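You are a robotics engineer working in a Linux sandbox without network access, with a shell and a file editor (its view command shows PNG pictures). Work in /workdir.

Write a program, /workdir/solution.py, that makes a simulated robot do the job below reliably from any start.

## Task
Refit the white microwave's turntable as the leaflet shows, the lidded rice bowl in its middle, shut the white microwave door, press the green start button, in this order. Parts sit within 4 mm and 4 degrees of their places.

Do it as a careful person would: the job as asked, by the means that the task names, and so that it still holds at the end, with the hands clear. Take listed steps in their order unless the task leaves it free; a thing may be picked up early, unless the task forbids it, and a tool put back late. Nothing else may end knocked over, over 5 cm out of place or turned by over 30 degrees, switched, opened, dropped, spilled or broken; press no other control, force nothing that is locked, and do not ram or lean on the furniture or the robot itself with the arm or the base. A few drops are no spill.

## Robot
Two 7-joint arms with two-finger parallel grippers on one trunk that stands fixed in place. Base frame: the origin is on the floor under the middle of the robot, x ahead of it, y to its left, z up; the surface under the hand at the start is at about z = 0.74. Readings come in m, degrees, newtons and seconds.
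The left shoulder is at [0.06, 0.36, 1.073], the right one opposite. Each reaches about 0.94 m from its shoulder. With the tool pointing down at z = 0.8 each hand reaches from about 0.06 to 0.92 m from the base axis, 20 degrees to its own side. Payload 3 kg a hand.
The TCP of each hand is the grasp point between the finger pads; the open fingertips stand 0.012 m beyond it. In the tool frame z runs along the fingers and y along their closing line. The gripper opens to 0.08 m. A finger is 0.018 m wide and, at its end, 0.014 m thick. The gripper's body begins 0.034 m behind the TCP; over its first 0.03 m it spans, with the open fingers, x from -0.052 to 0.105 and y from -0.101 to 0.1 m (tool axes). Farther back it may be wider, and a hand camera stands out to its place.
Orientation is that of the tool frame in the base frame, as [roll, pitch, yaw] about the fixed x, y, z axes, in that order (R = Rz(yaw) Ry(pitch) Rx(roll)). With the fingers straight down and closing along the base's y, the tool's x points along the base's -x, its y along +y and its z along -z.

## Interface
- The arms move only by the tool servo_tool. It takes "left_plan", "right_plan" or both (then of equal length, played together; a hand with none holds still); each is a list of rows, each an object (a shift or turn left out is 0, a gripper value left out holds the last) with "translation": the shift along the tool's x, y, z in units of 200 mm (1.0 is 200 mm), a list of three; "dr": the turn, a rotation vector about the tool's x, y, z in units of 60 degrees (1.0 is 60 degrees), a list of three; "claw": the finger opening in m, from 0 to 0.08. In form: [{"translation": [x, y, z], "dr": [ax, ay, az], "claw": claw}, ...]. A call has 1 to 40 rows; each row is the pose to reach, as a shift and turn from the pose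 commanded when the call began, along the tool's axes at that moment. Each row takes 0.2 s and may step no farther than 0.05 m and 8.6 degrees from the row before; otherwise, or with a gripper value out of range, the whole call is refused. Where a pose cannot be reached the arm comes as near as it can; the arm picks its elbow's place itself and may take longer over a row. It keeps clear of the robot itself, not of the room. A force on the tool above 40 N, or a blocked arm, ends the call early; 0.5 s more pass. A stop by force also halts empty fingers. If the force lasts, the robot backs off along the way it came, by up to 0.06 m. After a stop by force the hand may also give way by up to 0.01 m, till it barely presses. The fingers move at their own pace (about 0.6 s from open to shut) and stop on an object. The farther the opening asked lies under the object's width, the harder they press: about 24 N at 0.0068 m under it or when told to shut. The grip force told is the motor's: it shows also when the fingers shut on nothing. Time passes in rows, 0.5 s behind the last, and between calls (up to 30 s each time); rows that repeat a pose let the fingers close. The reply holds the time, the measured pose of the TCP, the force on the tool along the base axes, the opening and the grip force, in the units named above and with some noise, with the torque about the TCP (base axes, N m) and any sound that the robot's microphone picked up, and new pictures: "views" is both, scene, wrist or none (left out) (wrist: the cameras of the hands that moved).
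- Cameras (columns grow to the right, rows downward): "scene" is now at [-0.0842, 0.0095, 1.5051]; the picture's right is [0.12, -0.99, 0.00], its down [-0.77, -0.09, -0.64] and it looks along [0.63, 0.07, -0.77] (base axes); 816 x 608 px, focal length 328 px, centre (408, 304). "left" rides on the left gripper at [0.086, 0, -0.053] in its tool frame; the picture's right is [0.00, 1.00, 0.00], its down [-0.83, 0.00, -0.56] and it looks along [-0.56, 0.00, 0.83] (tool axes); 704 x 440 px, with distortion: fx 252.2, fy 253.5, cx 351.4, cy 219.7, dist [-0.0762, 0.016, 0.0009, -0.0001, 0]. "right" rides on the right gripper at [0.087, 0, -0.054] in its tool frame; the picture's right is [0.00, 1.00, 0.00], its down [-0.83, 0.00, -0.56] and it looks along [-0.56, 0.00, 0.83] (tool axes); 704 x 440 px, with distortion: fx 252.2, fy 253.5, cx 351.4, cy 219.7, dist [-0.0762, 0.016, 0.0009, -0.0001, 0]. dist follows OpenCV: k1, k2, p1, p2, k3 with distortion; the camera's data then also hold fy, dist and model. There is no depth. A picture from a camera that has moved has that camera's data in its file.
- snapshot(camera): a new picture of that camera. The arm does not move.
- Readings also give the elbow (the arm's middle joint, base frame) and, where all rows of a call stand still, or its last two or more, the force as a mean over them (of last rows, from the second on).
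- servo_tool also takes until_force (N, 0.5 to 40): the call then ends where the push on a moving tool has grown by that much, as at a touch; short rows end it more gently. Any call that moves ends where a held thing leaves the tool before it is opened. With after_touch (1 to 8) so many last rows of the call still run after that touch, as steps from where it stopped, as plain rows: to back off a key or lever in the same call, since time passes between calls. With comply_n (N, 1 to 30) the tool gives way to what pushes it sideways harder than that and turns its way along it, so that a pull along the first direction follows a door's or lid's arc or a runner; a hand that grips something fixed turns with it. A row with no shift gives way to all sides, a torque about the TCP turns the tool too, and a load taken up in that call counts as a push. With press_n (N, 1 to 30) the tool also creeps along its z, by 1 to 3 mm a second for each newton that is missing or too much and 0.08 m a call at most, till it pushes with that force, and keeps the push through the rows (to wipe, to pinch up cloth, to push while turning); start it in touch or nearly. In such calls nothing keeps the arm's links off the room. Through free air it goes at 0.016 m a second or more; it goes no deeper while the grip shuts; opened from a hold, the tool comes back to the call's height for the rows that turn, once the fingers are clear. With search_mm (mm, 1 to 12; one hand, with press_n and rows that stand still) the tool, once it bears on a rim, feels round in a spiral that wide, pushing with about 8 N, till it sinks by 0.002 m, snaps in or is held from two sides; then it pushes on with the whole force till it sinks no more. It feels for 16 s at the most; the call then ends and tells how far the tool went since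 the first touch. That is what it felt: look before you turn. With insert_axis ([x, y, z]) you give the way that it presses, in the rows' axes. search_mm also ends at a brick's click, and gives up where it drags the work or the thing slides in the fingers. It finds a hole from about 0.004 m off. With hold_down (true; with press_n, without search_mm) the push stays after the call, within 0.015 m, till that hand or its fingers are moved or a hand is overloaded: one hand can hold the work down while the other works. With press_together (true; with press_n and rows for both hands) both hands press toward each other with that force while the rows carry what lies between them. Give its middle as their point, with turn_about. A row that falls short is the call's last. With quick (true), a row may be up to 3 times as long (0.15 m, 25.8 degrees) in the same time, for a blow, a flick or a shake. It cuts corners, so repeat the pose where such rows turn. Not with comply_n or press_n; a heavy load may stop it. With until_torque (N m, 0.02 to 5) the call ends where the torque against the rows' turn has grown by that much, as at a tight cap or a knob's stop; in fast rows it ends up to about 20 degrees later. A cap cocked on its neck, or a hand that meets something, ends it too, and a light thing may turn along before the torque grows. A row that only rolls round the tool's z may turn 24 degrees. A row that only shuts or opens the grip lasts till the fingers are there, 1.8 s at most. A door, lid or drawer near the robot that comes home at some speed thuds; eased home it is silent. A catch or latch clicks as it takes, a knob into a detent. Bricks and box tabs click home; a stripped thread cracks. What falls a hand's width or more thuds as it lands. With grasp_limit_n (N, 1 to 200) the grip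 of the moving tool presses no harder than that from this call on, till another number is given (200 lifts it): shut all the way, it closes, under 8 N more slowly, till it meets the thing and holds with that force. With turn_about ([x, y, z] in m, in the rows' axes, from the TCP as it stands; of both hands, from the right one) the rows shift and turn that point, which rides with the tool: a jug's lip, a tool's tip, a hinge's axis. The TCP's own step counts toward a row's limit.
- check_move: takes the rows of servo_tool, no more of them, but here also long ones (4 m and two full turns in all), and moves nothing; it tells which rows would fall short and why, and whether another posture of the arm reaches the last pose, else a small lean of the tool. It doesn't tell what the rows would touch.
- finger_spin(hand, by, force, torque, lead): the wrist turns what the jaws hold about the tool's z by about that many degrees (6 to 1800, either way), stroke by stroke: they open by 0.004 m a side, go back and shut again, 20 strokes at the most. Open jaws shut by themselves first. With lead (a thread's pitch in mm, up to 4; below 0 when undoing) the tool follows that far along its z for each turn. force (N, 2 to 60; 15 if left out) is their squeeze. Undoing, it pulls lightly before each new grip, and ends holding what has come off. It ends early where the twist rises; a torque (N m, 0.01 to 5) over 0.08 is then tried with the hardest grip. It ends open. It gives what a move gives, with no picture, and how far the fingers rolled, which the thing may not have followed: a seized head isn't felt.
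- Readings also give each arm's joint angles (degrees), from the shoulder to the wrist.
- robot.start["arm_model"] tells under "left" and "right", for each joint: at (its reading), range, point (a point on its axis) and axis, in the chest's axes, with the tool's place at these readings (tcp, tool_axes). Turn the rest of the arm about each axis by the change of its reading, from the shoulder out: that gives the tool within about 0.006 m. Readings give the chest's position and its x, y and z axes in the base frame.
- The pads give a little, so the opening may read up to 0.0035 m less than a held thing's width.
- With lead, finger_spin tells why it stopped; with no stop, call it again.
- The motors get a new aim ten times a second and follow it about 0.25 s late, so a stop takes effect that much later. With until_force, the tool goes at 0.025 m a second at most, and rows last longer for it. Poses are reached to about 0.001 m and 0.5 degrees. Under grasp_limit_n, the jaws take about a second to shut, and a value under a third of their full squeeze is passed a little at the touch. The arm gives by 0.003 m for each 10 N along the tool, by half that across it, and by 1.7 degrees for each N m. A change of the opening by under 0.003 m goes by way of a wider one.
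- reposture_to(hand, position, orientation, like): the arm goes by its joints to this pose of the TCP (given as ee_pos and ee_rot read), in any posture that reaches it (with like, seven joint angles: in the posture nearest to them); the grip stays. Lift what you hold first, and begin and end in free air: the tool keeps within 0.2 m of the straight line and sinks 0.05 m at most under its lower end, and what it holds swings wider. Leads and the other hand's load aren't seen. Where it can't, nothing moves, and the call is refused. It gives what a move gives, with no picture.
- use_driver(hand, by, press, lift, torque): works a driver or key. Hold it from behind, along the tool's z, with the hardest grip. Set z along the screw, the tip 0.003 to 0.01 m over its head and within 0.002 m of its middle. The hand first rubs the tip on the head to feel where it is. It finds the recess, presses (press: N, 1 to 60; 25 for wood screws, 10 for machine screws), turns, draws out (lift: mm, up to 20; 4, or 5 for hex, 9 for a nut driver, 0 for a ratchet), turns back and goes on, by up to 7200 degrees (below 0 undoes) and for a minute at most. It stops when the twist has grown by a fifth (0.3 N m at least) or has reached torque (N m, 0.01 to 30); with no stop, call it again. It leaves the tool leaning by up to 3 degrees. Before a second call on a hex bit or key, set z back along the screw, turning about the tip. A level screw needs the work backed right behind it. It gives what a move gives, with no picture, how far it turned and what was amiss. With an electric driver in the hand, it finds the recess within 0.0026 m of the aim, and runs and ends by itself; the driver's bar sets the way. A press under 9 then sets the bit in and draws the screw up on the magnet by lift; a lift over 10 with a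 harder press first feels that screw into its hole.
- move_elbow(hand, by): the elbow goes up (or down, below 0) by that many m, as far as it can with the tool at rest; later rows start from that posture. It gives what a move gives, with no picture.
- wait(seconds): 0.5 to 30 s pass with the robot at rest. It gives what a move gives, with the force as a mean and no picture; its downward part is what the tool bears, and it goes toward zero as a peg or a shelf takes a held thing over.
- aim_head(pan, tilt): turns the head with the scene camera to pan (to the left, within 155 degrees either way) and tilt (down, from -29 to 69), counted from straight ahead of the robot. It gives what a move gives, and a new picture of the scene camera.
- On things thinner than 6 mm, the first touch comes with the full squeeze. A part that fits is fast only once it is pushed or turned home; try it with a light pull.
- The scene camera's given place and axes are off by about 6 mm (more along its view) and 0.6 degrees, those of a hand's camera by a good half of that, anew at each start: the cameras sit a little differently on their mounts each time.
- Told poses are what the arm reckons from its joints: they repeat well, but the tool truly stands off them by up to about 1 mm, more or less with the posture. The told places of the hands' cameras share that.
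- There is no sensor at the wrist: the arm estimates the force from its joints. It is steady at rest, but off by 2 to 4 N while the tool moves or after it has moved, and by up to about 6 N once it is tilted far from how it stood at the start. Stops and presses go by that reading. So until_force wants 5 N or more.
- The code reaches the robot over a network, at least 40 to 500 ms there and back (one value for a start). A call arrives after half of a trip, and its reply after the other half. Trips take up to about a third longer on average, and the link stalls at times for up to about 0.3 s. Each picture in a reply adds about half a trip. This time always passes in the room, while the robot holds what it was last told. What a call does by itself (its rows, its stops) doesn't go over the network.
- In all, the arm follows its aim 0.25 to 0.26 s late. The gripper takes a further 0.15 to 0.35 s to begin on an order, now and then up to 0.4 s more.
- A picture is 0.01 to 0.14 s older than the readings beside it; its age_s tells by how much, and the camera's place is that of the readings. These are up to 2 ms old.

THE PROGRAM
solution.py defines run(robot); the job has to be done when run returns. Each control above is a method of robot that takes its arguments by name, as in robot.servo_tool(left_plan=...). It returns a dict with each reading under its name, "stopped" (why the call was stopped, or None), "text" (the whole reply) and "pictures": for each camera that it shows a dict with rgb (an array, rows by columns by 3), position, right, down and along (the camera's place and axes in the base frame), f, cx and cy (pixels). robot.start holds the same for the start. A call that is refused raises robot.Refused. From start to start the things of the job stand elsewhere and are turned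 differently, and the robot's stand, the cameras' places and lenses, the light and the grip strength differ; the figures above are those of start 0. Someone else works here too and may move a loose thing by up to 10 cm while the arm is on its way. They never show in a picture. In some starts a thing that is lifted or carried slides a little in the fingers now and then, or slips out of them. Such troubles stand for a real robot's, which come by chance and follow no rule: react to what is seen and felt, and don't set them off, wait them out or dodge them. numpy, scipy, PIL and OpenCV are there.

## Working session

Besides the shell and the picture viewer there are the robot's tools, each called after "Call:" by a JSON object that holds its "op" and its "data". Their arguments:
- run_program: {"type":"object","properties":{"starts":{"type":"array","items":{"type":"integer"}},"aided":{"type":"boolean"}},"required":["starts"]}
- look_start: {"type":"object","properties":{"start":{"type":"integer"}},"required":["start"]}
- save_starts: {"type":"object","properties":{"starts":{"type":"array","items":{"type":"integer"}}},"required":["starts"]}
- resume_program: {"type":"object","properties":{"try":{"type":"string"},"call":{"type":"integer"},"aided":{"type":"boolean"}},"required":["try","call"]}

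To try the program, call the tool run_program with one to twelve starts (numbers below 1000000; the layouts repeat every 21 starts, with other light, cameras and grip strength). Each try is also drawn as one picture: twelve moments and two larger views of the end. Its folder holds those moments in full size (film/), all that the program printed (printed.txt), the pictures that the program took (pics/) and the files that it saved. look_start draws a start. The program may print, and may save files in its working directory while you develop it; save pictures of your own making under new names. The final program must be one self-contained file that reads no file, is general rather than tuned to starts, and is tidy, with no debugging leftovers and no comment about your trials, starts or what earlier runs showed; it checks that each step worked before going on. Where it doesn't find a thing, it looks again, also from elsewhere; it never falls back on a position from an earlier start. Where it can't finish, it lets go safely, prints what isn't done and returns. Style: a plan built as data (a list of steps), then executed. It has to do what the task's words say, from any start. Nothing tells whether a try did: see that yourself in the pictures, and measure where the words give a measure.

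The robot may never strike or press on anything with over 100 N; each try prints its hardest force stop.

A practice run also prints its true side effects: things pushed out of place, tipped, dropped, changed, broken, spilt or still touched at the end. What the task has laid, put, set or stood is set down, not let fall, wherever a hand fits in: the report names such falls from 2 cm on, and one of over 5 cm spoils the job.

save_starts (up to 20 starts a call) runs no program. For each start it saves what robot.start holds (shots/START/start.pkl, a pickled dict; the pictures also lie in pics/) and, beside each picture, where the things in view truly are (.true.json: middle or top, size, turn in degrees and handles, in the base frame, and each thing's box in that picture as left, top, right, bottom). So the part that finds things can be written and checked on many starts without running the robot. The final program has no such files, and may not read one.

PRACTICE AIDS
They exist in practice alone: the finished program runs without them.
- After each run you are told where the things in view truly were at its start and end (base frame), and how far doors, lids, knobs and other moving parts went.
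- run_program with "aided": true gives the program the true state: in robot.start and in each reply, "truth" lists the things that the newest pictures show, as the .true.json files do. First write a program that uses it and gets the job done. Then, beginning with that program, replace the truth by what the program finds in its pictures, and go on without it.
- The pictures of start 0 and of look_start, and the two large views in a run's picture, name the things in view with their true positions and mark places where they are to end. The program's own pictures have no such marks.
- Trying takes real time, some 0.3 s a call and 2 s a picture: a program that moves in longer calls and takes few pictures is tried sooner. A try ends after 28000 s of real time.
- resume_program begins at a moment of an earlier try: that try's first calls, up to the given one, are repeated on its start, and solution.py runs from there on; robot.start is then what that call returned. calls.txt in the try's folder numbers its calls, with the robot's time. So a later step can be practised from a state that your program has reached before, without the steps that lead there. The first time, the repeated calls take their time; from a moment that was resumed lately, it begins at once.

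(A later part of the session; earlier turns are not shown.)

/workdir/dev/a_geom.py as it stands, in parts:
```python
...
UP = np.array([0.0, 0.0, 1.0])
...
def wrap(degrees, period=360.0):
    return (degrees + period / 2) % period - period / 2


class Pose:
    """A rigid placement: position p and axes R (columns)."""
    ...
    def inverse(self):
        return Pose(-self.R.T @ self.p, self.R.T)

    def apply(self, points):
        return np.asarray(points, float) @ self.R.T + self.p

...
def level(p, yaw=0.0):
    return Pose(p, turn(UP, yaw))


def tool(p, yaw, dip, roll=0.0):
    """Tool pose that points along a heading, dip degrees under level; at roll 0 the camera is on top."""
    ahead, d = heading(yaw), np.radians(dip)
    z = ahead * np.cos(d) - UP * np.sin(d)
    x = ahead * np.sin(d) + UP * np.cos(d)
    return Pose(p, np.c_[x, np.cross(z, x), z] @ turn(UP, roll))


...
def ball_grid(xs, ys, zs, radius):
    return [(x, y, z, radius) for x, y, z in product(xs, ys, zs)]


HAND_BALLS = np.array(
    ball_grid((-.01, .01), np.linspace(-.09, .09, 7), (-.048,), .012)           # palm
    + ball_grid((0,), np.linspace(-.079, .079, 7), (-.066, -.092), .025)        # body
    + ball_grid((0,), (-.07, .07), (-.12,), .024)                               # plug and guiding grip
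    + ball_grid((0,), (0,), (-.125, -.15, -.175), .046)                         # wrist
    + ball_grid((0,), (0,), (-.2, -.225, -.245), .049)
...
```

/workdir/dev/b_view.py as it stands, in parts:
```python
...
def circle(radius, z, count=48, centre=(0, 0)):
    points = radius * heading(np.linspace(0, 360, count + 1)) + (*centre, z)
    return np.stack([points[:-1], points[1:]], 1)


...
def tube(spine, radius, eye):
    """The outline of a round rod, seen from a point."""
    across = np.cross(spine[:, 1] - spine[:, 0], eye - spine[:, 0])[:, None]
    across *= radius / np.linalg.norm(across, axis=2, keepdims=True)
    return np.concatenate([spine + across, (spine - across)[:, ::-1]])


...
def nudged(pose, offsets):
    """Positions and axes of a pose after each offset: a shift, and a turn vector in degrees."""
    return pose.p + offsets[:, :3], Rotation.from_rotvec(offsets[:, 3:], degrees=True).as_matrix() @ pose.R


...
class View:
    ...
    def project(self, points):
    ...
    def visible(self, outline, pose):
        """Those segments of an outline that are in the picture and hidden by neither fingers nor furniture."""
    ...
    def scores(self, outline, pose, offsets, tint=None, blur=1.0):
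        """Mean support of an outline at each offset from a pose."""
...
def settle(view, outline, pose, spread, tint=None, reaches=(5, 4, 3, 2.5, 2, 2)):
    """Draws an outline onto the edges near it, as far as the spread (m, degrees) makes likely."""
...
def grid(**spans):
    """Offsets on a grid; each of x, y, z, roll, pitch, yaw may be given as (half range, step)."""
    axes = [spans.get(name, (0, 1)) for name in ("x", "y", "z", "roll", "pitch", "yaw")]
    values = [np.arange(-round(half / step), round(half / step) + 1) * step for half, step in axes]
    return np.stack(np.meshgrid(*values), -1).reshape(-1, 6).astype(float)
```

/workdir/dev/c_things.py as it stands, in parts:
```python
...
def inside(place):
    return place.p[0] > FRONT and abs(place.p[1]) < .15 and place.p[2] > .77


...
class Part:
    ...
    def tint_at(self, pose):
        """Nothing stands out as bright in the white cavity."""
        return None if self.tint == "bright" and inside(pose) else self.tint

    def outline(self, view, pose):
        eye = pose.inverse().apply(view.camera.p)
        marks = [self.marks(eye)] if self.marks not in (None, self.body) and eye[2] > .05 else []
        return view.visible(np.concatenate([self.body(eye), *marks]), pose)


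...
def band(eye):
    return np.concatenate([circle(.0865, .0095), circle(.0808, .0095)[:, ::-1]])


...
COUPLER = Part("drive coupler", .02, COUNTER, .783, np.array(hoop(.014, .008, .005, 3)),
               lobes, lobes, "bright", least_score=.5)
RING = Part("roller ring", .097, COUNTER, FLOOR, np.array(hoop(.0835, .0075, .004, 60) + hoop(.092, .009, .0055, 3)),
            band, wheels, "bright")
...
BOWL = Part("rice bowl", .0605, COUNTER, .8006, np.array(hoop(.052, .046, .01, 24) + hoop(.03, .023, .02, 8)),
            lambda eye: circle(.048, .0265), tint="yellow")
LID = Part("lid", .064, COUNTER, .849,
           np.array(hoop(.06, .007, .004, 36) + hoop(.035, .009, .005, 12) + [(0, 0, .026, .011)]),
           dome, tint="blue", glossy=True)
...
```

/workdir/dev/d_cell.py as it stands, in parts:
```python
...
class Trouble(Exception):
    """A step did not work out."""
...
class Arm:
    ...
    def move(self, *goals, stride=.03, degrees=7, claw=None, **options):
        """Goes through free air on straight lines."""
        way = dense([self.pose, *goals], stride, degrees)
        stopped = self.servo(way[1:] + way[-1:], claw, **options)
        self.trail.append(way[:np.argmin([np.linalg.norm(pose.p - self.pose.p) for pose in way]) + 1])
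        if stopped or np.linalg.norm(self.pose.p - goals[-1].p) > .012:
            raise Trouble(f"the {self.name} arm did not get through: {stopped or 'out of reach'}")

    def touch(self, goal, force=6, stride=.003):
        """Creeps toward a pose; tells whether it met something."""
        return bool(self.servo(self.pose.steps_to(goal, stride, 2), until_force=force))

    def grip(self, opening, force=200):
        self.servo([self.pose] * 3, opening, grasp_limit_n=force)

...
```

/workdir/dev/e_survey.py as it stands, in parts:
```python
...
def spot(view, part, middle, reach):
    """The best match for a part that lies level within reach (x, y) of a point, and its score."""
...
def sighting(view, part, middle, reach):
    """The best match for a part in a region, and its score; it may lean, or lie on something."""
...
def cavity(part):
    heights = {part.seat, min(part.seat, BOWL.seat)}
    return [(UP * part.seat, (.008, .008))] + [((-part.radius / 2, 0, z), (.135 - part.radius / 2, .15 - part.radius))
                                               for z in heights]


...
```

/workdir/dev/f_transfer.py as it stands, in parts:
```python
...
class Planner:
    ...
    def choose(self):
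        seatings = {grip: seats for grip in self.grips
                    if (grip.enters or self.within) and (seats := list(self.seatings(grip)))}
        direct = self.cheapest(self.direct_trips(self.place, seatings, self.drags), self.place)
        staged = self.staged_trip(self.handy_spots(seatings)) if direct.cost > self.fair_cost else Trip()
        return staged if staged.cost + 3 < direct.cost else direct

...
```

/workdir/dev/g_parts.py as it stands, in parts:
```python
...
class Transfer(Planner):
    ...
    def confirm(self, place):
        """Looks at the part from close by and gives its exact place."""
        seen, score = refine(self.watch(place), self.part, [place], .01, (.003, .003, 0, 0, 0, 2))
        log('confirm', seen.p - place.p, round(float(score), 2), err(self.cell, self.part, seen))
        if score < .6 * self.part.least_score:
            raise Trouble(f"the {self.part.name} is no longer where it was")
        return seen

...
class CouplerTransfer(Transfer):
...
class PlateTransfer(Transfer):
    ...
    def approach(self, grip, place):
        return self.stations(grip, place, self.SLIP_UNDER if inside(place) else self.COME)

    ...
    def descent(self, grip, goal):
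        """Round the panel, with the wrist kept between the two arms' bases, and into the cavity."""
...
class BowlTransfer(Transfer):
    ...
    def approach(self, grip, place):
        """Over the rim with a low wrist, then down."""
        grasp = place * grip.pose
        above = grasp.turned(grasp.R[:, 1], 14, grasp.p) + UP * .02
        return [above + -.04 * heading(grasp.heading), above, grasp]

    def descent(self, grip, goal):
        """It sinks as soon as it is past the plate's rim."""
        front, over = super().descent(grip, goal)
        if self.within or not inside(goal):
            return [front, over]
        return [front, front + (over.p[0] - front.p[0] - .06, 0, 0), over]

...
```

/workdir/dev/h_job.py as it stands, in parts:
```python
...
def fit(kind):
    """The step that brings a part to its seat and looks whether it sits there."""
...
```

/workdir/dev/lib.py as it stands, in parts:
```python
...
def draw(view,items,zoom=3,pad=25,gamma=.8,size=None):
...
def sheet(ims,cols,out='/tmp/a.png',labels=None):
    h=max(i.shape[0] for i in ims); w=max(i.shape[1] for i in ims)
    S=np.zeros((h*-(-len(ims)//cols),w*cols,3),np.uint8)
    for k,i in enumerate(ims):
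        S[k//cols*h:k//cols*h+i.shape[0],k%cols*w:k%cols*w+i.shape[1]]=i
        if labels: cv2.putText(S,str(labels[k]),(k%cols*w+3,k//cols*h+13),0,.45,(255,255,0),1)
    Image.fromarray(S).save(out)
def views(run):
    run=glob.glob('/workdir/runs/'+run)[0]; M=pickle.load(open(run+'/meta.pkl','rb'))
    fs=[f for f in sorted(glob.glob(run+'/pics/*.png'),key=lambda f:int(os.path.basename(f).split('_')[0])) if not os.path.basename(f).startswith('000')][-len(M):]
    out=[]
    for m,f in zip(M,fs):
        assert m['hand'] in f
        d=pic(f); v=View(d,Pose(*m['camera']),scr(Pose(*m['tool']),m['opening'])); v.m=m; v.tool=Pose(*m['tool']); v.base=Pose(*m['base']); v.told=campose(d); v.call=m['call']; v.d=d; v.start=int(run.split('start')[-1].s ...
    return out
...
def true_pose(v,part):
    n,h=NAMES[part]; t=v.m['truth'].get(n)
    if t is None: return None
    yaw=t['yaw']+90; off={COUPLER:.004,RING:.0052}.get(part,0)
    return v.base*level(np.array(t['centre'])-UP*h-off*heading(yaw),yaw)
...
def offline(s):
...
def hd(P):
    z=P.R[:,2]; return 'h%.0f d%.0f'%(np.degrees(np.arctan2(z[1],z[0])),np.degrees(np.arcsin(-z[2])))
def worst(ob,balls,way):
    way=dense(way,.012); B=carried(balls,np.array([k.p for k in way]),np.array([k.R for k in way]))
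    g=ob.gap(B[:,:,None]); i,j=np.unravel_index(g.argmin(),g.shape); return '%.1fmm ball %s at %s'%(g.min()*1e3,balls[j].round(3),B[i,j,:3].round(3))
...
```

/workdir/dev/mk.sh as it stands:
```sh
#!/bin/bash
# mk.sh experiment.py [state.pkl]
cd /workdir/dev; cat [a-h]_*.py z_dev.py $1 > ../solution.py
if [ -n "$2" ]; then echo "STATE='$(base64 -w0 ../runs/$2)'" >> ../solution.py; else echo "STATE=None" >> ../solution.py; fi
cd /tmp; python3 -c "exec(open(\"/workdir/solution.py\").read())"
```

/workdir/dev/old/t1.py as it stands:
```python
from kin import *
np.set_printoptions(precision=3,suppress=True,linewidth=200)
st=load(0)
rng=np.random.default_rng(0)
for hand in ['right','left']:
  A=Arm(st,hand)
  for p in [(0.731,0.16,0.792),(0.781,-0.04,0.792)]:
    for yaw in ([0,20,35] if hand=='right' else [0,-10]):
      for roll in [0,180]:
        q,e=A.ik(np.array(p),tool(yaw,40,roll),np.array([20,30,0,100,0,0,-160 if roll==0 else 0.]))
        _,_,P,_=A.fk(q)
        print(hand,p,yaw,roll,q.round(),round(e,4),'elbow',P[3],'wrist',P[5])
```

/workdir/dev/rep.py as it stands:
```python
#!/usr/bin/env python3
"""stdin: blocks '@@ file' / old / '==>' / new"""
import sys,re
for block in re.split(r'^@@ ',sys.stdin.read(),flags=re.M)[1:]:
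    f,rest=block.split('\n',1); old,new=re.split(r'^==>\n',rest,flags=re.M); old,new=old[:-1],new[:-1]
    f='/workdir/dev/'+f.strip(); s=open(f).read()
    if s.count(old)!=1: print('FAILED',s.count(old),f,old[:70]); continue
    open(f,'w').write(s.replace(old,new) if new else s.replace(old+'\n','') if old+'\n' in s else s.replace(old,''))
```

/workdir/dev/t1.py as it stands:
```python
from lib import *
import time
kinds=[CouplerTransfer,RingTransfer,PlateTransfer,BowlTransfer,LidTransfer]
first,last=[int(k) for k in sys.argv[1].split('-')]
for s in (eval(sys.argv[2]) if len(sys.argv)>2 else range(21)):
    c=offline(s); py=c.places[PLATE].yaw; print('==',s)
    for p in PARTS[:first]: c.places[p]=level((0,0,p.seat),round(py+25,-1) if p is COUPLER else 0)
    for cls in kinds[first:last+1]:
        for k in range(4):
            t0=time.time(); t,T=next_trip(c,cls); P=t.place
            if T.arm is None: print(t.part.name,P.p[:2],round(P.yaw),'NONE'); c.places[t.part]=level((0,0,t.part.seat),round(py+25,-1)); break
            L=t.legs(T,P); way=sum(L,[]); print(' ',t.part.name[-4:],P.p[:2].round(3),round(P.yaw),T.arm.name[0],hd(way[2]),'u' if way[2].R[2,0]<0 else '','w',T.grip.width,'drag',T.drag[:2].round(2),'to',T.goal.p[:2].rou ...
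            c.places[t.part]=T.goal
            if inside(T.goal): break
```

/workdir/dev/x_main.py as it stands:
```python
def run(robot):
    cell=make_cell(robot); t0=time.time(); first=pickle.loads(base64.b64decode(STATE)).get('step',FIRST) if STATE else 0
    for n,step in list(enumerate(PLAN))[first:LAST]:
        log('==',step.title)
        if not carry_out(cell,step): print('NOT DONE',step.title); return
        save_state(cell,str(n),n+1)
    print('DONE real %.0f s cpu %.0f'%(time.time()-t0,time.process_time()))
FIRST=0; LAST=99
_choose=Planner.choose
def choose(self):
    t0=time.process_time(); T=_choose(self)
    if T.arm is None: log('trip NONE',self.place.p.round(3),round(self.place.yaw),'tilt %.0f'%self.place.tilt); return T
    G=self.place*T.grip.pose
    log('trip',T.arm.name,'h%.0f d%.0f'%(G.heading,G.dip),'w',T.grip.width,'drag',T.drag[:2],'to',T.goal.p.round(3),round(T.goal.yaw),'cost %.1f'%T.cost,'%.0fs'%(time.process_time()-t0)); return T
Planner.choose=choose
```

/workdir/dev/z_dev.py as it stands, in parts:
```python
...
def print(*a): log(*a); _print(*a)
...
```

```bash
cd /workdir/dev; cat > t15.py <<'E'
from lib import *
log=lambda *a:0
ims=[]
for r in ('040_start7','040_start14'):
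    V=[v for v in views(r) if v.m['by'][1]=='inspect' and true_pose(v,RING) and inside(true_pose(v,RING))][:1]
    for v in V:
        T=true_pose(v,RING)
        for reg in cavity(RING):
            P,s=sighting(v,RING,*reg); print(r,v.call,P.p-T.p,s)
        off=grid(y=(.01,.001)); 
        for name,o in (('full',band(UP)),('vis',RING.outline(v,T)),('tube',v.visible(tube(circle(.0836,.0085),.003,T.inverse().apply(v.camera.p)),T))):
            print(name,(v.scores(o,T+(.0015,0,0),off,None,1.5)*100).round().astype(int))
        ims.append(draw(v,[(RING.outline(v,P),P)],zoom=1.5))
sheet(ims,2)
E
python3 t15.py
```

```text
040_start7 120 [-0.0025  0.0059  0.0001] 0.55141056
040_start7 120 [-0.0036  0.006   0.0001] 0.5317154
full [58 57 58 59 57 55 56 60 63 71 73 70 64 60 61 65 67 66 62 61 61]
vis [34 33 34 37 36 36 39 45 50 58 61 56 52 50 51 52 51 47 42 41 40]
tube [61 59 58 58 57 57 58 58 58 62 67 62 61 59 60 63 66 67 63 64 60]
040_start14 135 [-0.0045  0.0028  0.    ] 0.46330884
040_start14 135 [-0.0013  0.0058  0.    ] 0.49794766
full [58 56 57 58 56 57 59 61 65 70 68 66 62 58 62 62 63 59 59 58 57]
vis [34 33 35 38 40 43 46 49 53 58 56 54 51 48 49 47 44 39 38 36 35]
tube [57 56 57 59 57 59 60 57 59 62 60 62 63 59 62 63 61 59 60 60 56]
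```

View /tmp/a.png

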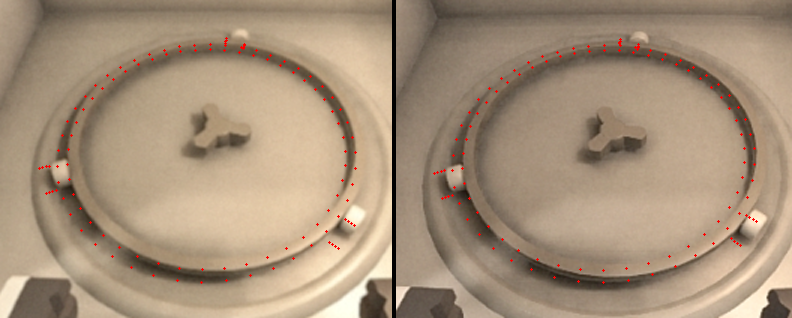

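```bash
cd /workdir/dev; python3 rep.py <<'E'
@@ b_view.py
def search(view, outline, pose, offsets, spread, tint=None, blur=1.5, tries=4):
    """Settles an outline from the most promising offsets; gives the best pose and its score."""
    scores, fits = view.scores(outline, pose, offsets, tint, blur), []
    for _ in range(tries):
        best = offsets[[np.argmax(scores)]]
        p, R = nudged(pose, best)
        fits.append(settle(view, outline, Pose(p[0], R[0]), spread, tint, (3, 2.5, 2, 2, 2)))
        scores[(np.abs(offsets - best) <= spread).all(1)] = -1
    return max(fits, key=lambda fit: fit[1])
==>
def matches(view, outline, pose, offsets, spread, tint=None, blur=1.5, tries=4):
    """Settles an outline from the most promising offsets; yields poses with their scores."""
    scores = view.scores(outline, pose, offsets, tint, blur)
    for _ in range(tries):
        best = offsets[[np.argmax(scores)]]
        p, R = nudged(pose, best)
        yield settle(view, outline, Pose(p[0], R[0]), spread, tint, (3, 2.5, 2, 2, 2))
        scores[(np.abs(offsets - best) <= spread).all(1)] = -1


def best_of(fits):
    return max(fits, key=lambda fit: fit[1])


def search(*arguments, **options):
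    return best_of(matches(*arguments, **options))
@@ e_survey.py
    spread = (.005, .005, 0, 0, 0, 15 if part.marks else 0)
    tint = part.tint_at(Pose(middle))
    pose, _ = search(view, part.body(UP), Pose(middle), offsets, spread, tint)
    if part.marks:
        turns = grid(yaw=(60, 1.5))
        pose = level(pose.p, pose.yaw + turns[np.argmax(view.scores(part.marks(UP), pose, turns)), 5])
    pose, score = settle(view, part.outline(view, pose), pose, spread, tint, (3, 2, 2))
    return level(pose.p, wrap(pose.yaw, 120)), score
==>
    spread = (.004, .004, 0, 0, 0, 15 if part.marks else 0)
    tint, turns, fits = part.tint_at(Pose(middle)), grid(yaw=(60, 1.5)), []
    for pose, _ in matches(view, part.body(UP), Pose(middle), offsets, spread, tint):
        if part.marks:
            pose = level(pose.p, pose.yaw + turns[np.argmax(view.scores(part.marks(UP), pose, turns)), 5])
        fits.append(settle(view, part.outline(view, pose), pose, spread, tint, (3, 2, 2)))
    pose, score = best_of(fits)
    return level(pose.p, wrap(pose.yaw, 120)), score
@@ e_survey.py
    place, score = max((sighting(view, part, *region) for region in regions), key=lambda fit: fit[1])
==>
    place, score = best_of(sighting(view, part, *region) for region in regions)
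E
cat > t16.py <<'E'
from lib import *
log=lambda *a:0
R=[]
for r in sorted(glob.glob('/workdir/runs/039*')+glob.glob('/workdir/runs/040*')):
    T={}
    for v in views(os.path.basename(r)):
        for p in (RING,BOWL,LID):
            P=true_pose(v,p)
            if P: T[p]=P
            if v.m['by'][0]!='watch' or p not in T or T[p].p[2]>.75: continue
            S,s=spot(v,p,T[p].p*(1,1,0)+UP*.74,(.11,.11))
            px=v.project(S.apply(p.body(UP).mean(1))); inpic=((px>4)&(px<(696,432))).all(1).mean()
            share=len(v.visible(p.body(UP),S))/len(p.body(UP))
            R.append((p.name,r[-11:],v.call,np.linalg.norm(S.p-T[p].p),float(s),share,inpic))
pickle.dump(R,open('/tmp/R.pkl','wb'))
for n in ('roller ring','rice bowl','lid'):
    X=[x for x in R if x[0]==n]; print(n,len(X))
    print(' false',[(x[1],x[2],round(x[3]*1e3),round(x[4],2),round(x[5],2)) for x in sorted(X,key=lambda x:-x[4]) if x[3]>.012][:8])
    print(' true',np.percentile([x[4] for x in X if x[3]<.012],[0,10,25,50,75,100]).round(2),sum(x[3]<.012 for x in X))
E
time python3 t16.py; python3 t15.py | grep 040; grep -h 'perched' -A1 ../runs/040*/log.txt | grep -v '^--' | paste - - | grep -v 'survey.*\] -\?[0-9]* 0\.[12]' | sed 's/  */ /g' | cut -c1-170 | awk '$4<0.76' | head -20
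```

```text
roller ring 90
 false [('040_start20', 45, 135, 0.46, 0.55), ('/040_start8', 71, 139, 0.46, 0.77), ('/040_start8', 114, 124, 0.45, 0.73), ('040_start20', 67, 126, 0.45, 0.76), ('/040_start8', 44, 129, 0.42, 0.81), ('/040_start4', 17, 110, 0.31, 0.45), ('/040_start8', 24, 118, 0.31, 0.73), ('040_start14', 65, 25, 0.28, 0.27)]
 true [0.31 0.49 0.55 0.61 0.68 0.81] 69
rice bowl 130
 false [('/040_start8', 71, 128, 0.18, 0.38), ('040_start18', 129, 121, 0.17, 0.25), ('040_start20', 67, 111, 0.17, 0.38), ('/040_start8', 114, 128, 0.16, 0.44), ('040_start20', 64, 119, 0.14, 0.75), ('040_start18', 42, 102, 0.13, 0.6), ('040_start20', 45, 104, 0.13, 0.44), ('040_start17', 105, 115, 0.12, 0.21)]
 true [0.29 0.59 0.66 0.73 0.76 0.79] 53
lid 151
 false [('040_start14', 148, 104, 0.1, 0.49), ('040_start11', 139, 104, 0.09, 0.52), ('040_start20', 207, 101, 0.08, 0.62), ('040_start18', 136, 114, 0.08, 0.63), ('040_start17', 146, 102, 0.07, 0.63), ('/040_start7', 133, 121, 0.06, 0.59), ('040_start11', 173, 138, 0.0, 1.0), ('040_start11', 163, 138, 0.0, 1.0)]
 true [0.08 0.38 0.5  0.64 0.75 0.81] 101
040_start7 120 [0.002  0.0001 0.0001] 0.6113635
040_start7 120 [0.002  0.0001 0.0001] 0.61002815
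040_start14 135 [ 0.0017 -0.      0.    ] 0.54704446
040_start14 135 [0.0017 0.     0.    ] 0.5498295
 perched [ 0.0015 -0.0156 0.8496] tilt 13.4 0.66>0.00	 perched [-0.1342 -0.0896 0.8517] tilt 7.0 0.11>0.00
 perched [ 0.0029 -0.0197 0.7849] tilt 10.2 0.20>0.12	 perched [-0.034 -0.029 0.7921] tilt 4.5 0.28>0.25
survey lid [-0.1718 -0.2881 0.74 ] 0 0.79 ERR [-0. -0.8 0. ] 4 true [-0.172 -0.287 0.74 ] yaw -4 tilt 0	 perched [0.04 0.0181 0.8138] tilt 11.4 0.55>0.26
inspect lid [0.0024 0.001 0.849 ] 0 0.76 ERR [ 1.4 -0.5 0. ] 29 true [0.001 0.001 0.849] yaw -29 tilt 0	 perched [-0.0316 -0.0273 0.7898] tilt 5.7 0.27>0.23
survey lid [-0.2086 -0.2874 0.74 ] 0 0.78 ERR [-1. 0.7 0.1] -0 true [-0.208 -0.288 0.74 ] yaw 0 tilt 0	 perched [0.0869 0.0308 0.7914] tilt 12.8 0.57>0.20
inspect lid [-0.0026 0.0001 0.849 ] 0 0.69 ERR [-1.6 0.9 0.1] -55 true [-0.001 -0.001 0.849] yaw -65 tilt 0	 perched [0.0042 0.0136 0.7834] tilt 4.0 0.19>0.10
 perched [ 0.007 -0.0102 0.8505] tilt 18.3 0.69>0.00	 perched [-0.1302 -0.0894 0.8503] tilt 4.8 0.10>0.00
 perched [-0.2137 0.0678 0.7442] tilt 0.8 0.63>0.58	survey roller ring [-0.2137 0.0678 0.7442] 23 0.63 ERR [-0.2 1.9 4.1] -0 true [-0.213 0.066 0.74 ] yaw 23 tilt 0
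 perched [-0.2138 0.0676 0.7445] tilt 0.8 0.59>0.54	survey roller ring [-0.2138 0.0676 0.7445] 23 0.59 ERR [-0.3 1.8 4.4] -0 true [-0.213 0.066 0.74 ] yaw 23 tilt 0
 perched [-0.2137 0.0675 0.7444] tilt 0.6 0.60>0.53	survey roller ring [-0.2137 0.0675 0.7444] 23 0.6 ERR [-0.2 1.7 4.3] -0 true [-0.213 0.066 0.74 ] yaw 23 tilt 0
 perched [-0.2136 0.0674 0.7443] tilt 0.7 0.61>0.55	survey roller ring [-0.2136 0.0674 0.7443] 23 0.61 ERR [-0.1 1.6 4.2] -0 true [-0.213 0.066 0.74 ] yaw 23 tilt 0
 perched [-0.2135 0.0675 0.7442] tilt 1.0 0.61>0.55	survey roller ring [-0.2135 0.0675 0.7442] 23 0.61 ERR [0. 1.6 4.1] -0 true [-0.213 0.066 0.74 ] yaw 23 tilt 0
 perched [-0.2138 0.0673 0.7445] tilt 0.6 0.61>0.55	survey roller ring [-0.2138 0.0673 0.7445] 23 0.61 ERR [-0.3 1.5 4.4] -0 true [-0.213 0.066 0.74 ] yaw 23 tilt 0
 perched [-0.2135 0.0676 0.7441] tilt 0.8 0.61>0.55	survey roller ring [-0.2135 0.0676 0.7441] 23 0.61 ERR [0. 1.8 4. ] -0 true [-0.213 0.066 0.74 ] yaw 23 tilt 0
real	3m35.537s
user	3m33.089s
sys	0m5.607s
```

```bash
cd /workdir/dev; python3 rep.py <<'E'
@@ e_survey.py
def refine(view, part, guesses, reach, spread):
==>
def refine(view, part, guesses, reach, spread, close=True):
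@@ e_survey.py
    offsets, tint = grid(x=(reach, step), y=(reach, step)), None if part.glossy else part.tint_at(guesses[0])
    starts, fits = [], []
==>
    tint = None if part.glossy and close else part.tint_at(guesses[0])
    offsets, starts, fits = grid(x=(reach, step), y=(reach, step)), [], []
@@ e_survey.py
    perched, better = refine(view, part, [flat], .002, (.004, .004, .004, 3, 3, 2))
    if better > score + .03 and (perched.tilt > 3.5 or perched.p[2] > middle[2] + .004):
        log('   perched', perched.p, 'tilt %.1f %.2f>%.2f' % (perched.tilt, better, score))
        return perched, better
    return flat, score
==>
    perched, better = refine(view, part, [flat], .002, (.004, .004, .004, 3, 3, 2), close=False)
    raised = perched.tilt > 3.5 or perched.p[2] - middle[2] > (.004 if inside(flat) else .006)
    return (perched, better) if raised and better > score + .03 else (flat, score)
@@ c_things.py
        """Nothing stands out as bright in the white cavity."""
        return None if self.tint == "bright" and inside(pose) else self.tint
==>
        """Things stand out as bright on the counter, but not before the white microwave."""
        return None if self.tint == "bright" and pose.p[2] > .77 else self.tint
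@@ g_parts.py
            if score > .42 and np.linalg.norm(seen.p - cell.places[other].p) > .012:
==>
            if score > .47 and .012 < np.linalg.norm(seen.p - cell.places[other].p) < .11:
@@ g_parts.py
        arm.move(self.approach(grip, place)[1], stride=.015)
        place = self.confirm(place)
        if arm.touch(place * grip.pose) and np.linalg.norm(arm.pose.p - (place * grip.pose).p) > .004:
            raise Trouble(f"the fingers met something on their way to the {self.part.name}")
        arm.grip(0)
==>
        self.close_in(self.approach(grip, place)[1], 10)
        place = self.confirm(place)
        self.close_in(place * grip.pose, 6)
        arm.grip(0)
@@ g_parts.py
    def carry(self, goal):
        self.arm.move(*self.descent(self.held, goal)[:-1], stride=.02, degrees=4)
==>
    def close_in(self, pose, force):
        if self.arm.touch(pose, force, force / 2000) and np.linalg.norm(self.arm.pose.p - pose.p) > .004:
            raise Trouble(f"the hand met something on its way to the {self.part.name}")

    def carry(self, goal):
        self.arm.move(*self.descent(self.held, goal)[:-1], stride=.02, degrees=4)
@@ g_parts.py
        arm.move(near, stride=.015)
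        if arm.touch(under):
            raise Trouble("the fingers met something on their way to the glass turntable")
==>
        self.close_in(near, 10)
        self.close_in(under, 6)
@@ g_parts.py
        for (point, yaw, width), skew, dip, roll, height in product(
                ((tips, side, .0337), (lobe, side, .0086), (notch, side + 90, .03)),
                (0, -12, 12), (58, 70, 83), (0, 180), (.002, .005)):
==>
        for (point, yaw, width), skew, (dip, roll), height in product(
                ((tips, side, .0337), (lobe, side, .0086), (notch, side + 90, .03)), (0, -12, 12),
                ((45, 0), (58, 0), (70, 0), (83, 0), (64, 180), (73, 180), (83, 180)), (.002, .005)):
E
cat > t17.py <<'E'
from lib import *
import time
log=lambda *a:0
for x,y,yaw in eval(sys.argv[1]):
    c=offline(8); c.places[BOWL]=level((-.341,-.005,.74)); c.places[COUPLER]=P=level((x,y,.74),yaw)
    t0=time.time(); t=CouplerTransfer(c); T=t.choose()
    if not T.arm: print(x,y,yaw,'NONE'); continue
    way=t.approach(T.grip,P)
    print(x,y,yaw,T.arm.name,hd(way[2]),'u' if way[2].R[2,0]<0 else '',T.grip.width,T.drag[:2],T.goal.p,'cost %.1f'%T.cost,worst(t.around,HAND_BALLS,way),'%.0fs'%(time.time()-t0))
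E
python3 t17.py '[(-.163,-.145,-53),(-.152,-.142,-51),(-.152,-.142,-20),(-.152,-.142,10),(-.152,-.142,40),(-.16,-.2,0),(-.16,-.2,30),(-.16,-.2,60),(-.14,-.2,0),(-.13,-.05,0),(-.13,-.05,30)]'
```

```text
-0.163 -0.145 -53 right h7 d45  0.0086 [-0.02  0.  ] [-0.34 -0.2   0.74] cost 8.0 5.9mm ball [ 0.092  0.    -0.066  0.018] at [-0.167 -0.146  0.875] 10s
-0.152 -0.142 -51 right h-3 d64 u 0.0086 [-0.02  0.  ] [-0.34 -0.2   0.74] cost 14.8 2.5mm ball [-0.01  -0.06  -0.048  0.012] at [-0.184 -0.205  0.804] 8s
-0.152 -0.142 -20 right h-32 d36  0.0337 [-0.02  0.  ] [-0.34 -0.24  0.74] cost 15.0 3.7mm ball [-0.047 -0.008 -0.05   0.007] at [-0.216 -0.094  0.751] 8s
-0.152 -0.142 10 right h-50 d64 u 0.0086 [-0.02  0.  ] [-0.34 -0.24  0.74] cost 9.5 4.5mm ball [ 0.01   0.09  -0.048  0.012] at [-0.114 -0.048  0.798] 8s
-0.152 -0.142 40 right h-20 d64 u 0.0086 [-0.02  0.  ] [-0.34 -0.24  0.74] cost 5.2 11.5mm ball [-0.047 -0.008 -0.05   0.007] at [-0.152 -0.15   0.822] 9s
-0.16 -0.2 0 NONE
-0.16 -0.2 30 NONE
-0.16 -0.2 60 NONE
-0.14 -0.2 0 NONE
-0.13 -0.05 0 NONE
-0.13 -0.05 30 right h-18 d58  0.0086 [-0.02  0.  ] [-0.34 -0.24  0.74] cost 12.1 9.1mm ball [ 0.01  -0.09  -0.048  0.012] at [-0.134  0.05   0.803] 7s
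```

```bash
cd /workdir/dev; grep '#9[0-3] \|#7[0-2] ' ../runs/040_start8/log.txt | sed 's/  */ /g' | cut -c1-520; grep '^survey' ../runs/040_start8/log.txt | tail -5 | cut -c1-60; python3 -c "
from lib import *
V={v.call:v for v in views('040_start8')}
ks=[k for k in V if k in (71,90,91,89)]; print(ks,[V[k].tool.R[2,0] for k in ks])
sheet([V[k].d['rgb'] for k in ks[:2]],2,labels=ks)"
```

```text
 #70 l serv t196 [-0.176 -0.1448 0.7731] h-3 d58 F [-7.4 0. 5.1] o0.0229 g0 q [65, 46, -26, 110, -46, 6, 92] 
 #72 l serv t200 [-0.1761 -0.1444 0.7732] h-3 d58 F [-5. -1.1 1.1] o0.0229 g0 q [65, 46, -26, 110, -46, 6, 92] {'stopped': "stopped in row 2 (left hand): the force on the tool changed by as much as was asked; the commanded pose now lies on the row's line, as far along as the tool got"}
 #91 r serv t258 [-0.1868 -0.1436 0.8064] h-3 d58 F [-0.5 -2.5 0.9] o0.0230 g0 q [76, 38, -39, 138, 7, -11, 43] 
 #92 r serv t259 [-0.1762 -0.1433 0.7837] h-3 d58 F [ 1. -2.5 2.1] o0.0230 g0 q [72, 42, -36, 135, 7, -12, 43] {'stopped': 'stopped in row 4 (right hand): the force on the tool passed its limit at 40 N (the readings are from after the stop); the commanded pose is now the measured one'}
 #93 r serv t261 [-0.1762 -0.1431 0.7837] h-3 d58 F [ 1.6 -2. 1.3] o0.0230 g0 q [71, 42, -35, 135, 7, -12, 43] 
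survey roller ring [-0.2135  0.0676  0.7441] 23 0.61 ERR [0.
survey glass turntable [-0.1303 -0.4603  0.78  ] 0 0.44 ERR 
survey rice bowl [-0.3397  0.0027  0.74  ] 0 0.72 ERR [-0.2 
survey lid [-0.2238 -0.2802  0.74  ] 0 0.78 ERR [-1.   2.  -
survey drive coupler [-0.15   -0.1404  0.74  ] -50 0.72 ERR 
[71, 90] [np.float64(-0.5299192642332048), np.float64(-0.5299192642332048)]
```

View /tmp/a.png

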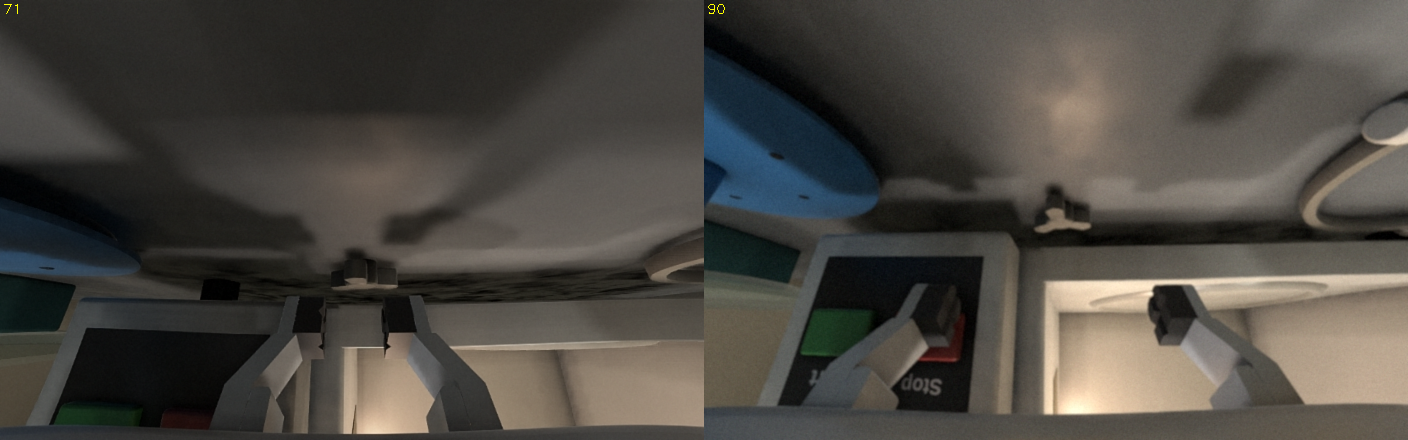

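```bash
cd /workdir/dev; python3 rep.py <<'E'
@@ a_geom.py
    + ball_grid((-.04,), (0,), (-.066, -.088), .017)
==>
    + ball_grid((-.04,), (0,), (-.066, -.088), .017)
    + ball_grid((-.036,), (-.028, .028), (-.054, -.08), .011)
    + ball_grid((-.028,), (-.05, .05), (-.052, -.08), .011)
@@ g_parts.py
                ((tips, side, .0337), (lobe, side, .0086), (notch, side + 90, .03)), (0, -12, 12),
                ((45, 0), (58, 0), (70, 0), (83, 0), (64, 180), (73, 180), (83, 180)), (.002, .005)):
==>
                ((tips, side, .0337), (lobe, side, .0086), (notch, side + 90, .03)), (0, -12, 12),
                ((39, 0), (48, 0), (58, 0), (70, 0), (83, 0), (64, 180), (73, 180), (83, 180)), (.002, .005)):
E
python3 t17.py '[(-.163,-.145,-53),(-.152,-.142,-51),(-.152,-.142,-20),(-.152,-.142,10),(-.152,-.142,40)]'; sed -i 's/^import time/import time; log=lambda *a:0/' t1.py; (python3 t1.py 0-4 'range(0,11)' > /tmp/p1.txt &  python3 t1.py 0-4 'range(11,21)' > /tmp/p2.txt; wait) 2>&1 | tail -3; cat /tmp/p1.txt /tmp/p2.txt | grep -v 'able\|lid \|bowl.*to \[0. 0.\]' | sed 's/  */ /g; s/\[ /[/g; s/ \]/]/g; s/\([[ -]\)0\./\1./g'
```

```text
-0.163 -0.145 -53 right h7 d48  0.0086 [-0.02  0.  ] [-0.34 -0.2   0.74] cost 7.9 5.9mm ball [ 0.092  0.    -0.066  0.018] at [-0.165 -0.145  0.881] 9s
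-0.152 -0.142 -51 left h9 d39  0.0086 [-0.02  0.  ] [-0.34 -0.2   0.74] cost 12.5 4.5mm ball [-0.047 -0.008 -0.05   0.007] at [-0.24  -0.148  0.751] 8s
-0.152 -0.142 -20 right h-32 d39  0.0337 [-0.02  0.  ] [-0.34 -0.24  0.74] cost 11.4 3.1mm ball [ 0.01  -0.09  -0.048  0.012] at [-0.139 -0.045  0.795] 5s
-0.152 -0.142 10 right h-50 d64 u 0.0086 [-0.02  0.  ] [-0.34 -0.24  0.74] cost 9.5 4.5mm ball [ 0.01   0.09  -0.048  0.012] at [-0.114 -0.048  0.798] 7s
-0.152 -0.142 40 left h-20 d39  0.0086 [0. 0.] [-0.34 -0.2   0.74] cost 9.5 7.5mm ball [-0.047 -0.008 -0.05   0.007] at [-0.232 -0.104  0.754] 7s
== 0
 pler [-.222 .015] -3 r h57 d58 w .0337 drag [. .] to [-.34 -.24] 0 h60 d58 cost 4.7 room [29, 28] gap 16 27 8s
 pler [-.34 -.24] 0 r h0 d40 w .0337 drag [. .] to [. .] 20 h20 d40 cost 3.5 room [27, 21] gap 21 7 0s
 ring [-.238 .054] 4 r h64 d42 w .006 drag [. -.02] to [. .] -10 h50 d42 cost 7.6 room [25, 20] gap 8 6 3s
== 1
 pler [-.202 -.036] 4 r h4 d73 u w .0086 drag [. .] to [-.34 .] -120 h-120 d73 cost 5.5 room [54, 39] gap 12 13 7s
 pler [-.34 .] -120 r h-0 d40 w .0337 drag [. .] to [. .] -100 h20 d40 cost 2.7 room [60, 21] gap 26 7 1s
 ring [-.241 .071] 6 r h76 d42 w .006 drag [. -.04] to [. .] -20 h50 d42 cost 13.0 room [34, 20] gap 8 6 5s
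== 2
 pler [-.226 .077] -8 r h52 d44 w .0337 drag [. .] to [-.34 -.28] 0 h60 d44 cost 5.9 room [27, 30] gap 10 11 5s
 pler [-.34 -.28] 0 r h0 d40 w .0337 drag [. .] to [. .] 20 h20 d40 cost 4.6 room [24, 13] gap 26 7 0s
 ring [-.247 .073] 5 r h75 d42 w .006 drag [. -.04] to [. .] -20 h50 d42 cost 13.0 room [41, 22] gap 8 6 5s
== 3
 pler [-.172 -.082] -2 r h-14 d70 w .0086 drag [. .] to [-.34 -.04] -20 h-32 d70 cost 7.1 room [33, 66] gap 9 15 5s
 pler [-.34 -.04] -20 r h-20 d40 w .0337 drag [. .] to [. .] 10 h10 d40 cost 2.1 room [62, 26] gap 18 7 1s
 ring [-.262 .068] 12 r h72 d42 w .006 drag [. -.04] to [. .] -10 h50 d42 cost 8.3 room [31, 22] gap 8 6 3s
== 4
 bowl [-.289 -.134] 0 r h-49 d30 w .005 drag [. .] to [-.34 -.28] 0 h-49 d30 cost .8 room [28] gap 26 40 13s
 pler [-.183 -.111] 17 r h17 d40 w .0337 drag [-.02 .] to [. .] 10 h10 d40 cost 5.4 room [27, 28] gap 6 7 1s
 ring [-.234 .05] 6 r h66 d42 w .006 drag [. -.02] to [. .] -10 h50 d42 cost 7.6 room [27, 22] gap 8 6 2s
== 5
 pler [-.343 -.271] -17 r h-17 d40 w .0337 drag [. .] to [. .] 10 h10 d40 cost 2.1 room [25, 17] gap 19 7 1s
 ring [-.202 .083] 150 r h80 d42 w .006 drag [-.02 -.04] to [. .] 120 h50 d42 cost 7.3 room [56, 21] gap 8 6 3s
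== 6
 pler [-.16 -.005] -28 r h-28 d64 u w .0337 drag [. .] to [-.34 -.04] -20 h-20 d64 cost 11.0 room [27, 39] gap 14 28 17s
 pler [-.34 -.04] -20 l h-20 d40 w .0337 drag [. .] to [. .] 20 h20 d40 cost 5.2 room [22, 30] gap 18 7 1s
 ring [-.24 .057] 5 l h65 d42 w .006 drag [. -.02] to [. .] -10 h50 d42 cost 8.8 room [40, 25] gap 8 6 3s
== 7
 pler [-.145 -.041] 8 r h-10 d73 u w .03 drag [-.02 -.02] to [-.34 -.04] 0 h-18 d73 cost 12.2 room [30, 38] gap 14 15 16s
 pler [-.34 -.04] 0 l h0 d40 w .0337 drag [. .] to [. .] 20 h20 d40 cost 3.7 room [29, 32] gap 19 7 1s
 ring [-.203 .054] 8 l h68 d42 w .006 drag [-.04 -.02] to [. .] -10 h50 d42 cost 9.4 room [49, 27] gap 8 6 3s
== 8
 bowl [-.3 -.133] -4 r h-30 d30 w .005 drag [. .] to [-.34 -.28] 0 h-26 d30 cost 2.3 room [23] gap 15 25 22s
 pler [-.163 -.143] -53 r h7 d48 w .0086 drag [-.02 .] to [-.34 -.04] -20 h40 d48 cost 6.1 room [35, 17] gap 8 21 10s
 pler [-.34 -.04] -20 r h-20 d40 w .0337 drag [. .] to [. .] 10 h10 d40 cost 2.8 room [55, 17] gap 18 7 1s
 ring [-.213 .068] 23 l h73 d42 w .006 drag [-.02 -.04] to [. .] -10 h40 d42 cost 7.7 room [52, 25] gap 8 8 4s
== 9
 pler [-.241 .067] 5 r h65 d58 w .0086 drag [. .] to [-.34 -.24] 0 h60 d58 cost 5.0 room [31, 23] gap 13 27 10s
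 pler [-.34 -.24] 0 l h0 d40 w .0337 drag [. .] to [. .] 20 h20 d40 cost 3.7 room [58, 32] gap 21 7 1s
 ring [-.234 .071] 7 l h67 d42 w .006 drag [. -.04] to [. .] -10 h50 d42 cost 13.8 room [28, 27] gap 3 6 7s
== 10
 pler [-.216 .08] 12 r h72 d73 u w .0086 drag [. .] to [-.34 -.2] 20 h80 d73 cost 4.1 room [51, 26] gap 9 18 7s
 pler [-.34 -.2] 20 r h20 d40 w .0337 drag [. .] to [. .] 10 h10 d40 cost 1.7 room [25, 24] gap 18 7 1s
 bowl [-.289 -.134] 0 r h-49 d30 w .005 drag [. .] to [-.34 -.28] 0 h-49 d30 cost .0 room [31] gap 26 40 13s
 ring [-.245 .066] -12 r h-22 d42 w .006 drag [. -.04] to [. .] -20 h-30 d42 cost 15.0 room [55, 26] gap 8 5 8s
== 11
 bowl [-.289 -.134] 0 r h-49 d30 w .005 drag [. .] to [-.34 -.24] -20 h-69 d30 cost 2.7 room [25] gap 26 33 17s
 pler [-.187 -.086] 19 l h19 d40 w .0337 drag [. .] to [. .] 20 h20 d40 cost 7.5 room [51, 17] gap 6 7 0s
 ring [-.26 .062] -2 l h68 d42 w .006 drag [. -.02] to [. .] -20 h50 d42 cost 13.8 room [42, 27] gap 8 6 7s
== 12
 pler [-.176 -.043] -10 r h-10 d73 u w .0086 drag [. .] to [-.34 -.04] -20 h-20 d73 cost 5.0 room [29, 27] gap 11 11 8s
 pler [-.34 -.04] -20 r h-20 d40 w .0337 drag [. .] to [. .] 10 h10 d40 cost 2.9 room [62, 27] gap 18 7 1s
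 ring [-.233 .066] -4 l h66 d42 w .006 drag [. -.04] to [. .] -20 h50 d42 cost 15.6 room [30, 21] gap 6 6 6s
== 13
 pler [-.183 -.088] -21 r h-21 d83 w .0086 drag [. .] to [-.34 .04] -100 h-100 d83 cost 8.2 room [28, 68] gap 7 33 6s
 pler [-.34 .04] -100 r h20 d40 w .0337 drag [. .] to [. .] -110 h10 d40 cost 2.7 room [49, 17] gap 13 7 1s
 ring [-.212 .047] -15 l h55 d42 w .006 drag [-.02 -.02] to [. .] -20 h50 d42 cost 17.7 room [26, 27] gap 3 6 7s
== 14
 pler [-.359 -.027] 180 r h-0 d44 w .0337 drag [. .] to [-.34 -.24] -120 h60 d44 cost 5.2 room [36, 24] gap 22 11 11s
 pler [-.34 -.24] -120 l h-0 d40 w .0337 drag [. .] to [. .] -100 h20 d40 cost 4.4 room [50, 17] gap 21 7 1s
 ring [-.211 .059] 1 l h61 d42 w .006 drag [-.02 -.02] to [. .] -10 h50 d42 cost 10.1 room [25, 27] gap 7 6 6s
== 15
 pler [-.229 -.003] 26 r h-34 d70 w .0086 drag [. .] to [-.34 -.2] 80 h20 d70 cost 7.9 room [61, 26] gap 12 35 10s
 pler [-.34 -.2] 80 r h20 d40 w .0337 drag [. .] to [. .] 50 h-10 d40 cost 5.8 room [19, 23] gap 11 4 1s
 ring [-.252 .025] 0 l h50 d42 w .006 drag [. .] to [. .] 0 h50 d42 cost 6.9 room [26, 21] gap 8 6 3s
== 16
 pler [-.222 .082] 36 r h66 d48 w .03 drag [. .] to [-.34 -.24] 20 h50 d48 cost 5.1 room [45, 25] gap 12 16 9s
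 pler [-.34 -.24] 20 l h20 d40 w .0337 drag [. .] to [. .] 10 h10 d40 cost 3.5 room [51, 29] gap 18 7 1s
 ring [-.247 .068] 14 l h74 d42 w .006 drag [. -.04] to [. .] -10 h50 d42 cost 9.2 room [59, 25] gap 8 6 4s
== 17
 pler [-.293 .035] 1 r h61 d58 w .0337 drag [. .] to [-.34 -.24] 0 h60 d58 cost 4.7 room [41, 30] gap 18 27 13s
 pler [-.34 -.24] 0 l h0 d40 w .0337 drag [. .] to [. .] 20 h20 d40 cost 3.5 room [53, 30] gap 21 7 1s
 ring [-.258 .052] 9 r h59 d42 w .006 drag [. -.02] to [. .] -10 h40 d42 cost 6.5 room [18, 16] gap 8 8 3s
== 18
 bowl [-.289 -.134] 0 r h-49 d30 w .005 drag [. .] to [-.34 -.2] 0 h-49 d30 cost 2.2 room [43] gap 26 40 19s
 pler [-.147 -.1] 17 r h-13 d48 w .03 drag [-.02 .] to [-.34 .] 20 h-10 d48 cost 7.5 room [40, 62] gap 12 23 6s
 pler [-.34 .] 20 r h20 d40 w .0337 drag [. .] to [. .] 20 h20 d40 cost 4.8 room [47, 13] gap 18 7 1s
 ring [-.233 .065] 7 r h67 d42 w .006 drag [. -.02] to [. .] -10 h50 d42 cost 8.7 room [29, 22] gap 8 6 3s
== 19
 bowl [-.289 -.134] 0 r h-49 d30 w .005 drag [. .] to [-.34 -.2] 0 h-49 d30 cost 8.0 room [43] gap 26 40 23s
 pler [-.193 -.098] 33 r h3 d48 w .03 drag [. .] to [-.34 .] 20 h-10 d48 cost 4.8 room [57, 62] gap 14 23 10s
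 pler [-.34 .] 20 r h20 d40 w .0337 drag [. .] to [. .] 20 h20 d40 cost 3.4 room [47, 14] gap 18 7 1s
 ring [-.235 .061] 3 r h63 d42 w .006 drag [. -.02] to [. .] -10 h50 d42 cost 8.6 room [27, 22] gap 8 6 4s
== 20
 bowl [-.311 -.143] -2 r h-28 d30 w .005 drag [. .] to [-.34 -.28] 0 h-26 d30 cost .1 room [26] gap 25 25 20s
 pler [-.179 -.159] -4 r h-64 d64 u w .0086 drag [. .] to [-.34 -.08] 0 h-60 d64 cost 10.9 room [30, 26] gap 4 21 17s
 pler [-.34 -.08] 0 r h0 d40 w .0337 drag [. .] to [. .] 10 h10 d40 cost 3.7 room [43, 25] gap 26 7 1s
 ring [-.203 .07] -135 r h95 d50 w .006 drag [-.04 -.04] to [-.34 -.12] -140 h90 d50 cost 9.6 room [60, 26] gap 18 23 12s
 ring [-.34 -.12] -140 r h-70 d42 w .006 drag [. .] to [. .] -110 h-40 d42 cost 4.8 room [56, 29] gap 20 8 2s
```

```bash
cd /workdir/dev; grep -c NONE /tmp/p1.txt /tmp/p2.txt; cat /tmp/p[12].txt | grep 'able\|lid \|bowl.*to \[0. 0.\]' | sed 's/.*cost/cost/' | sort -k2 -n | tail -3; ./mk.sh x_main.py
```

```text
/tmp/p1.txt:0
/tmp/p2.txt:0
cost 8.6 room [24, 15] gap 5 3 8s
cost 9.1 room [22, 13] gap 5 4 6s
cost 9.2 room [28, 21] gap 5 4 2s
```

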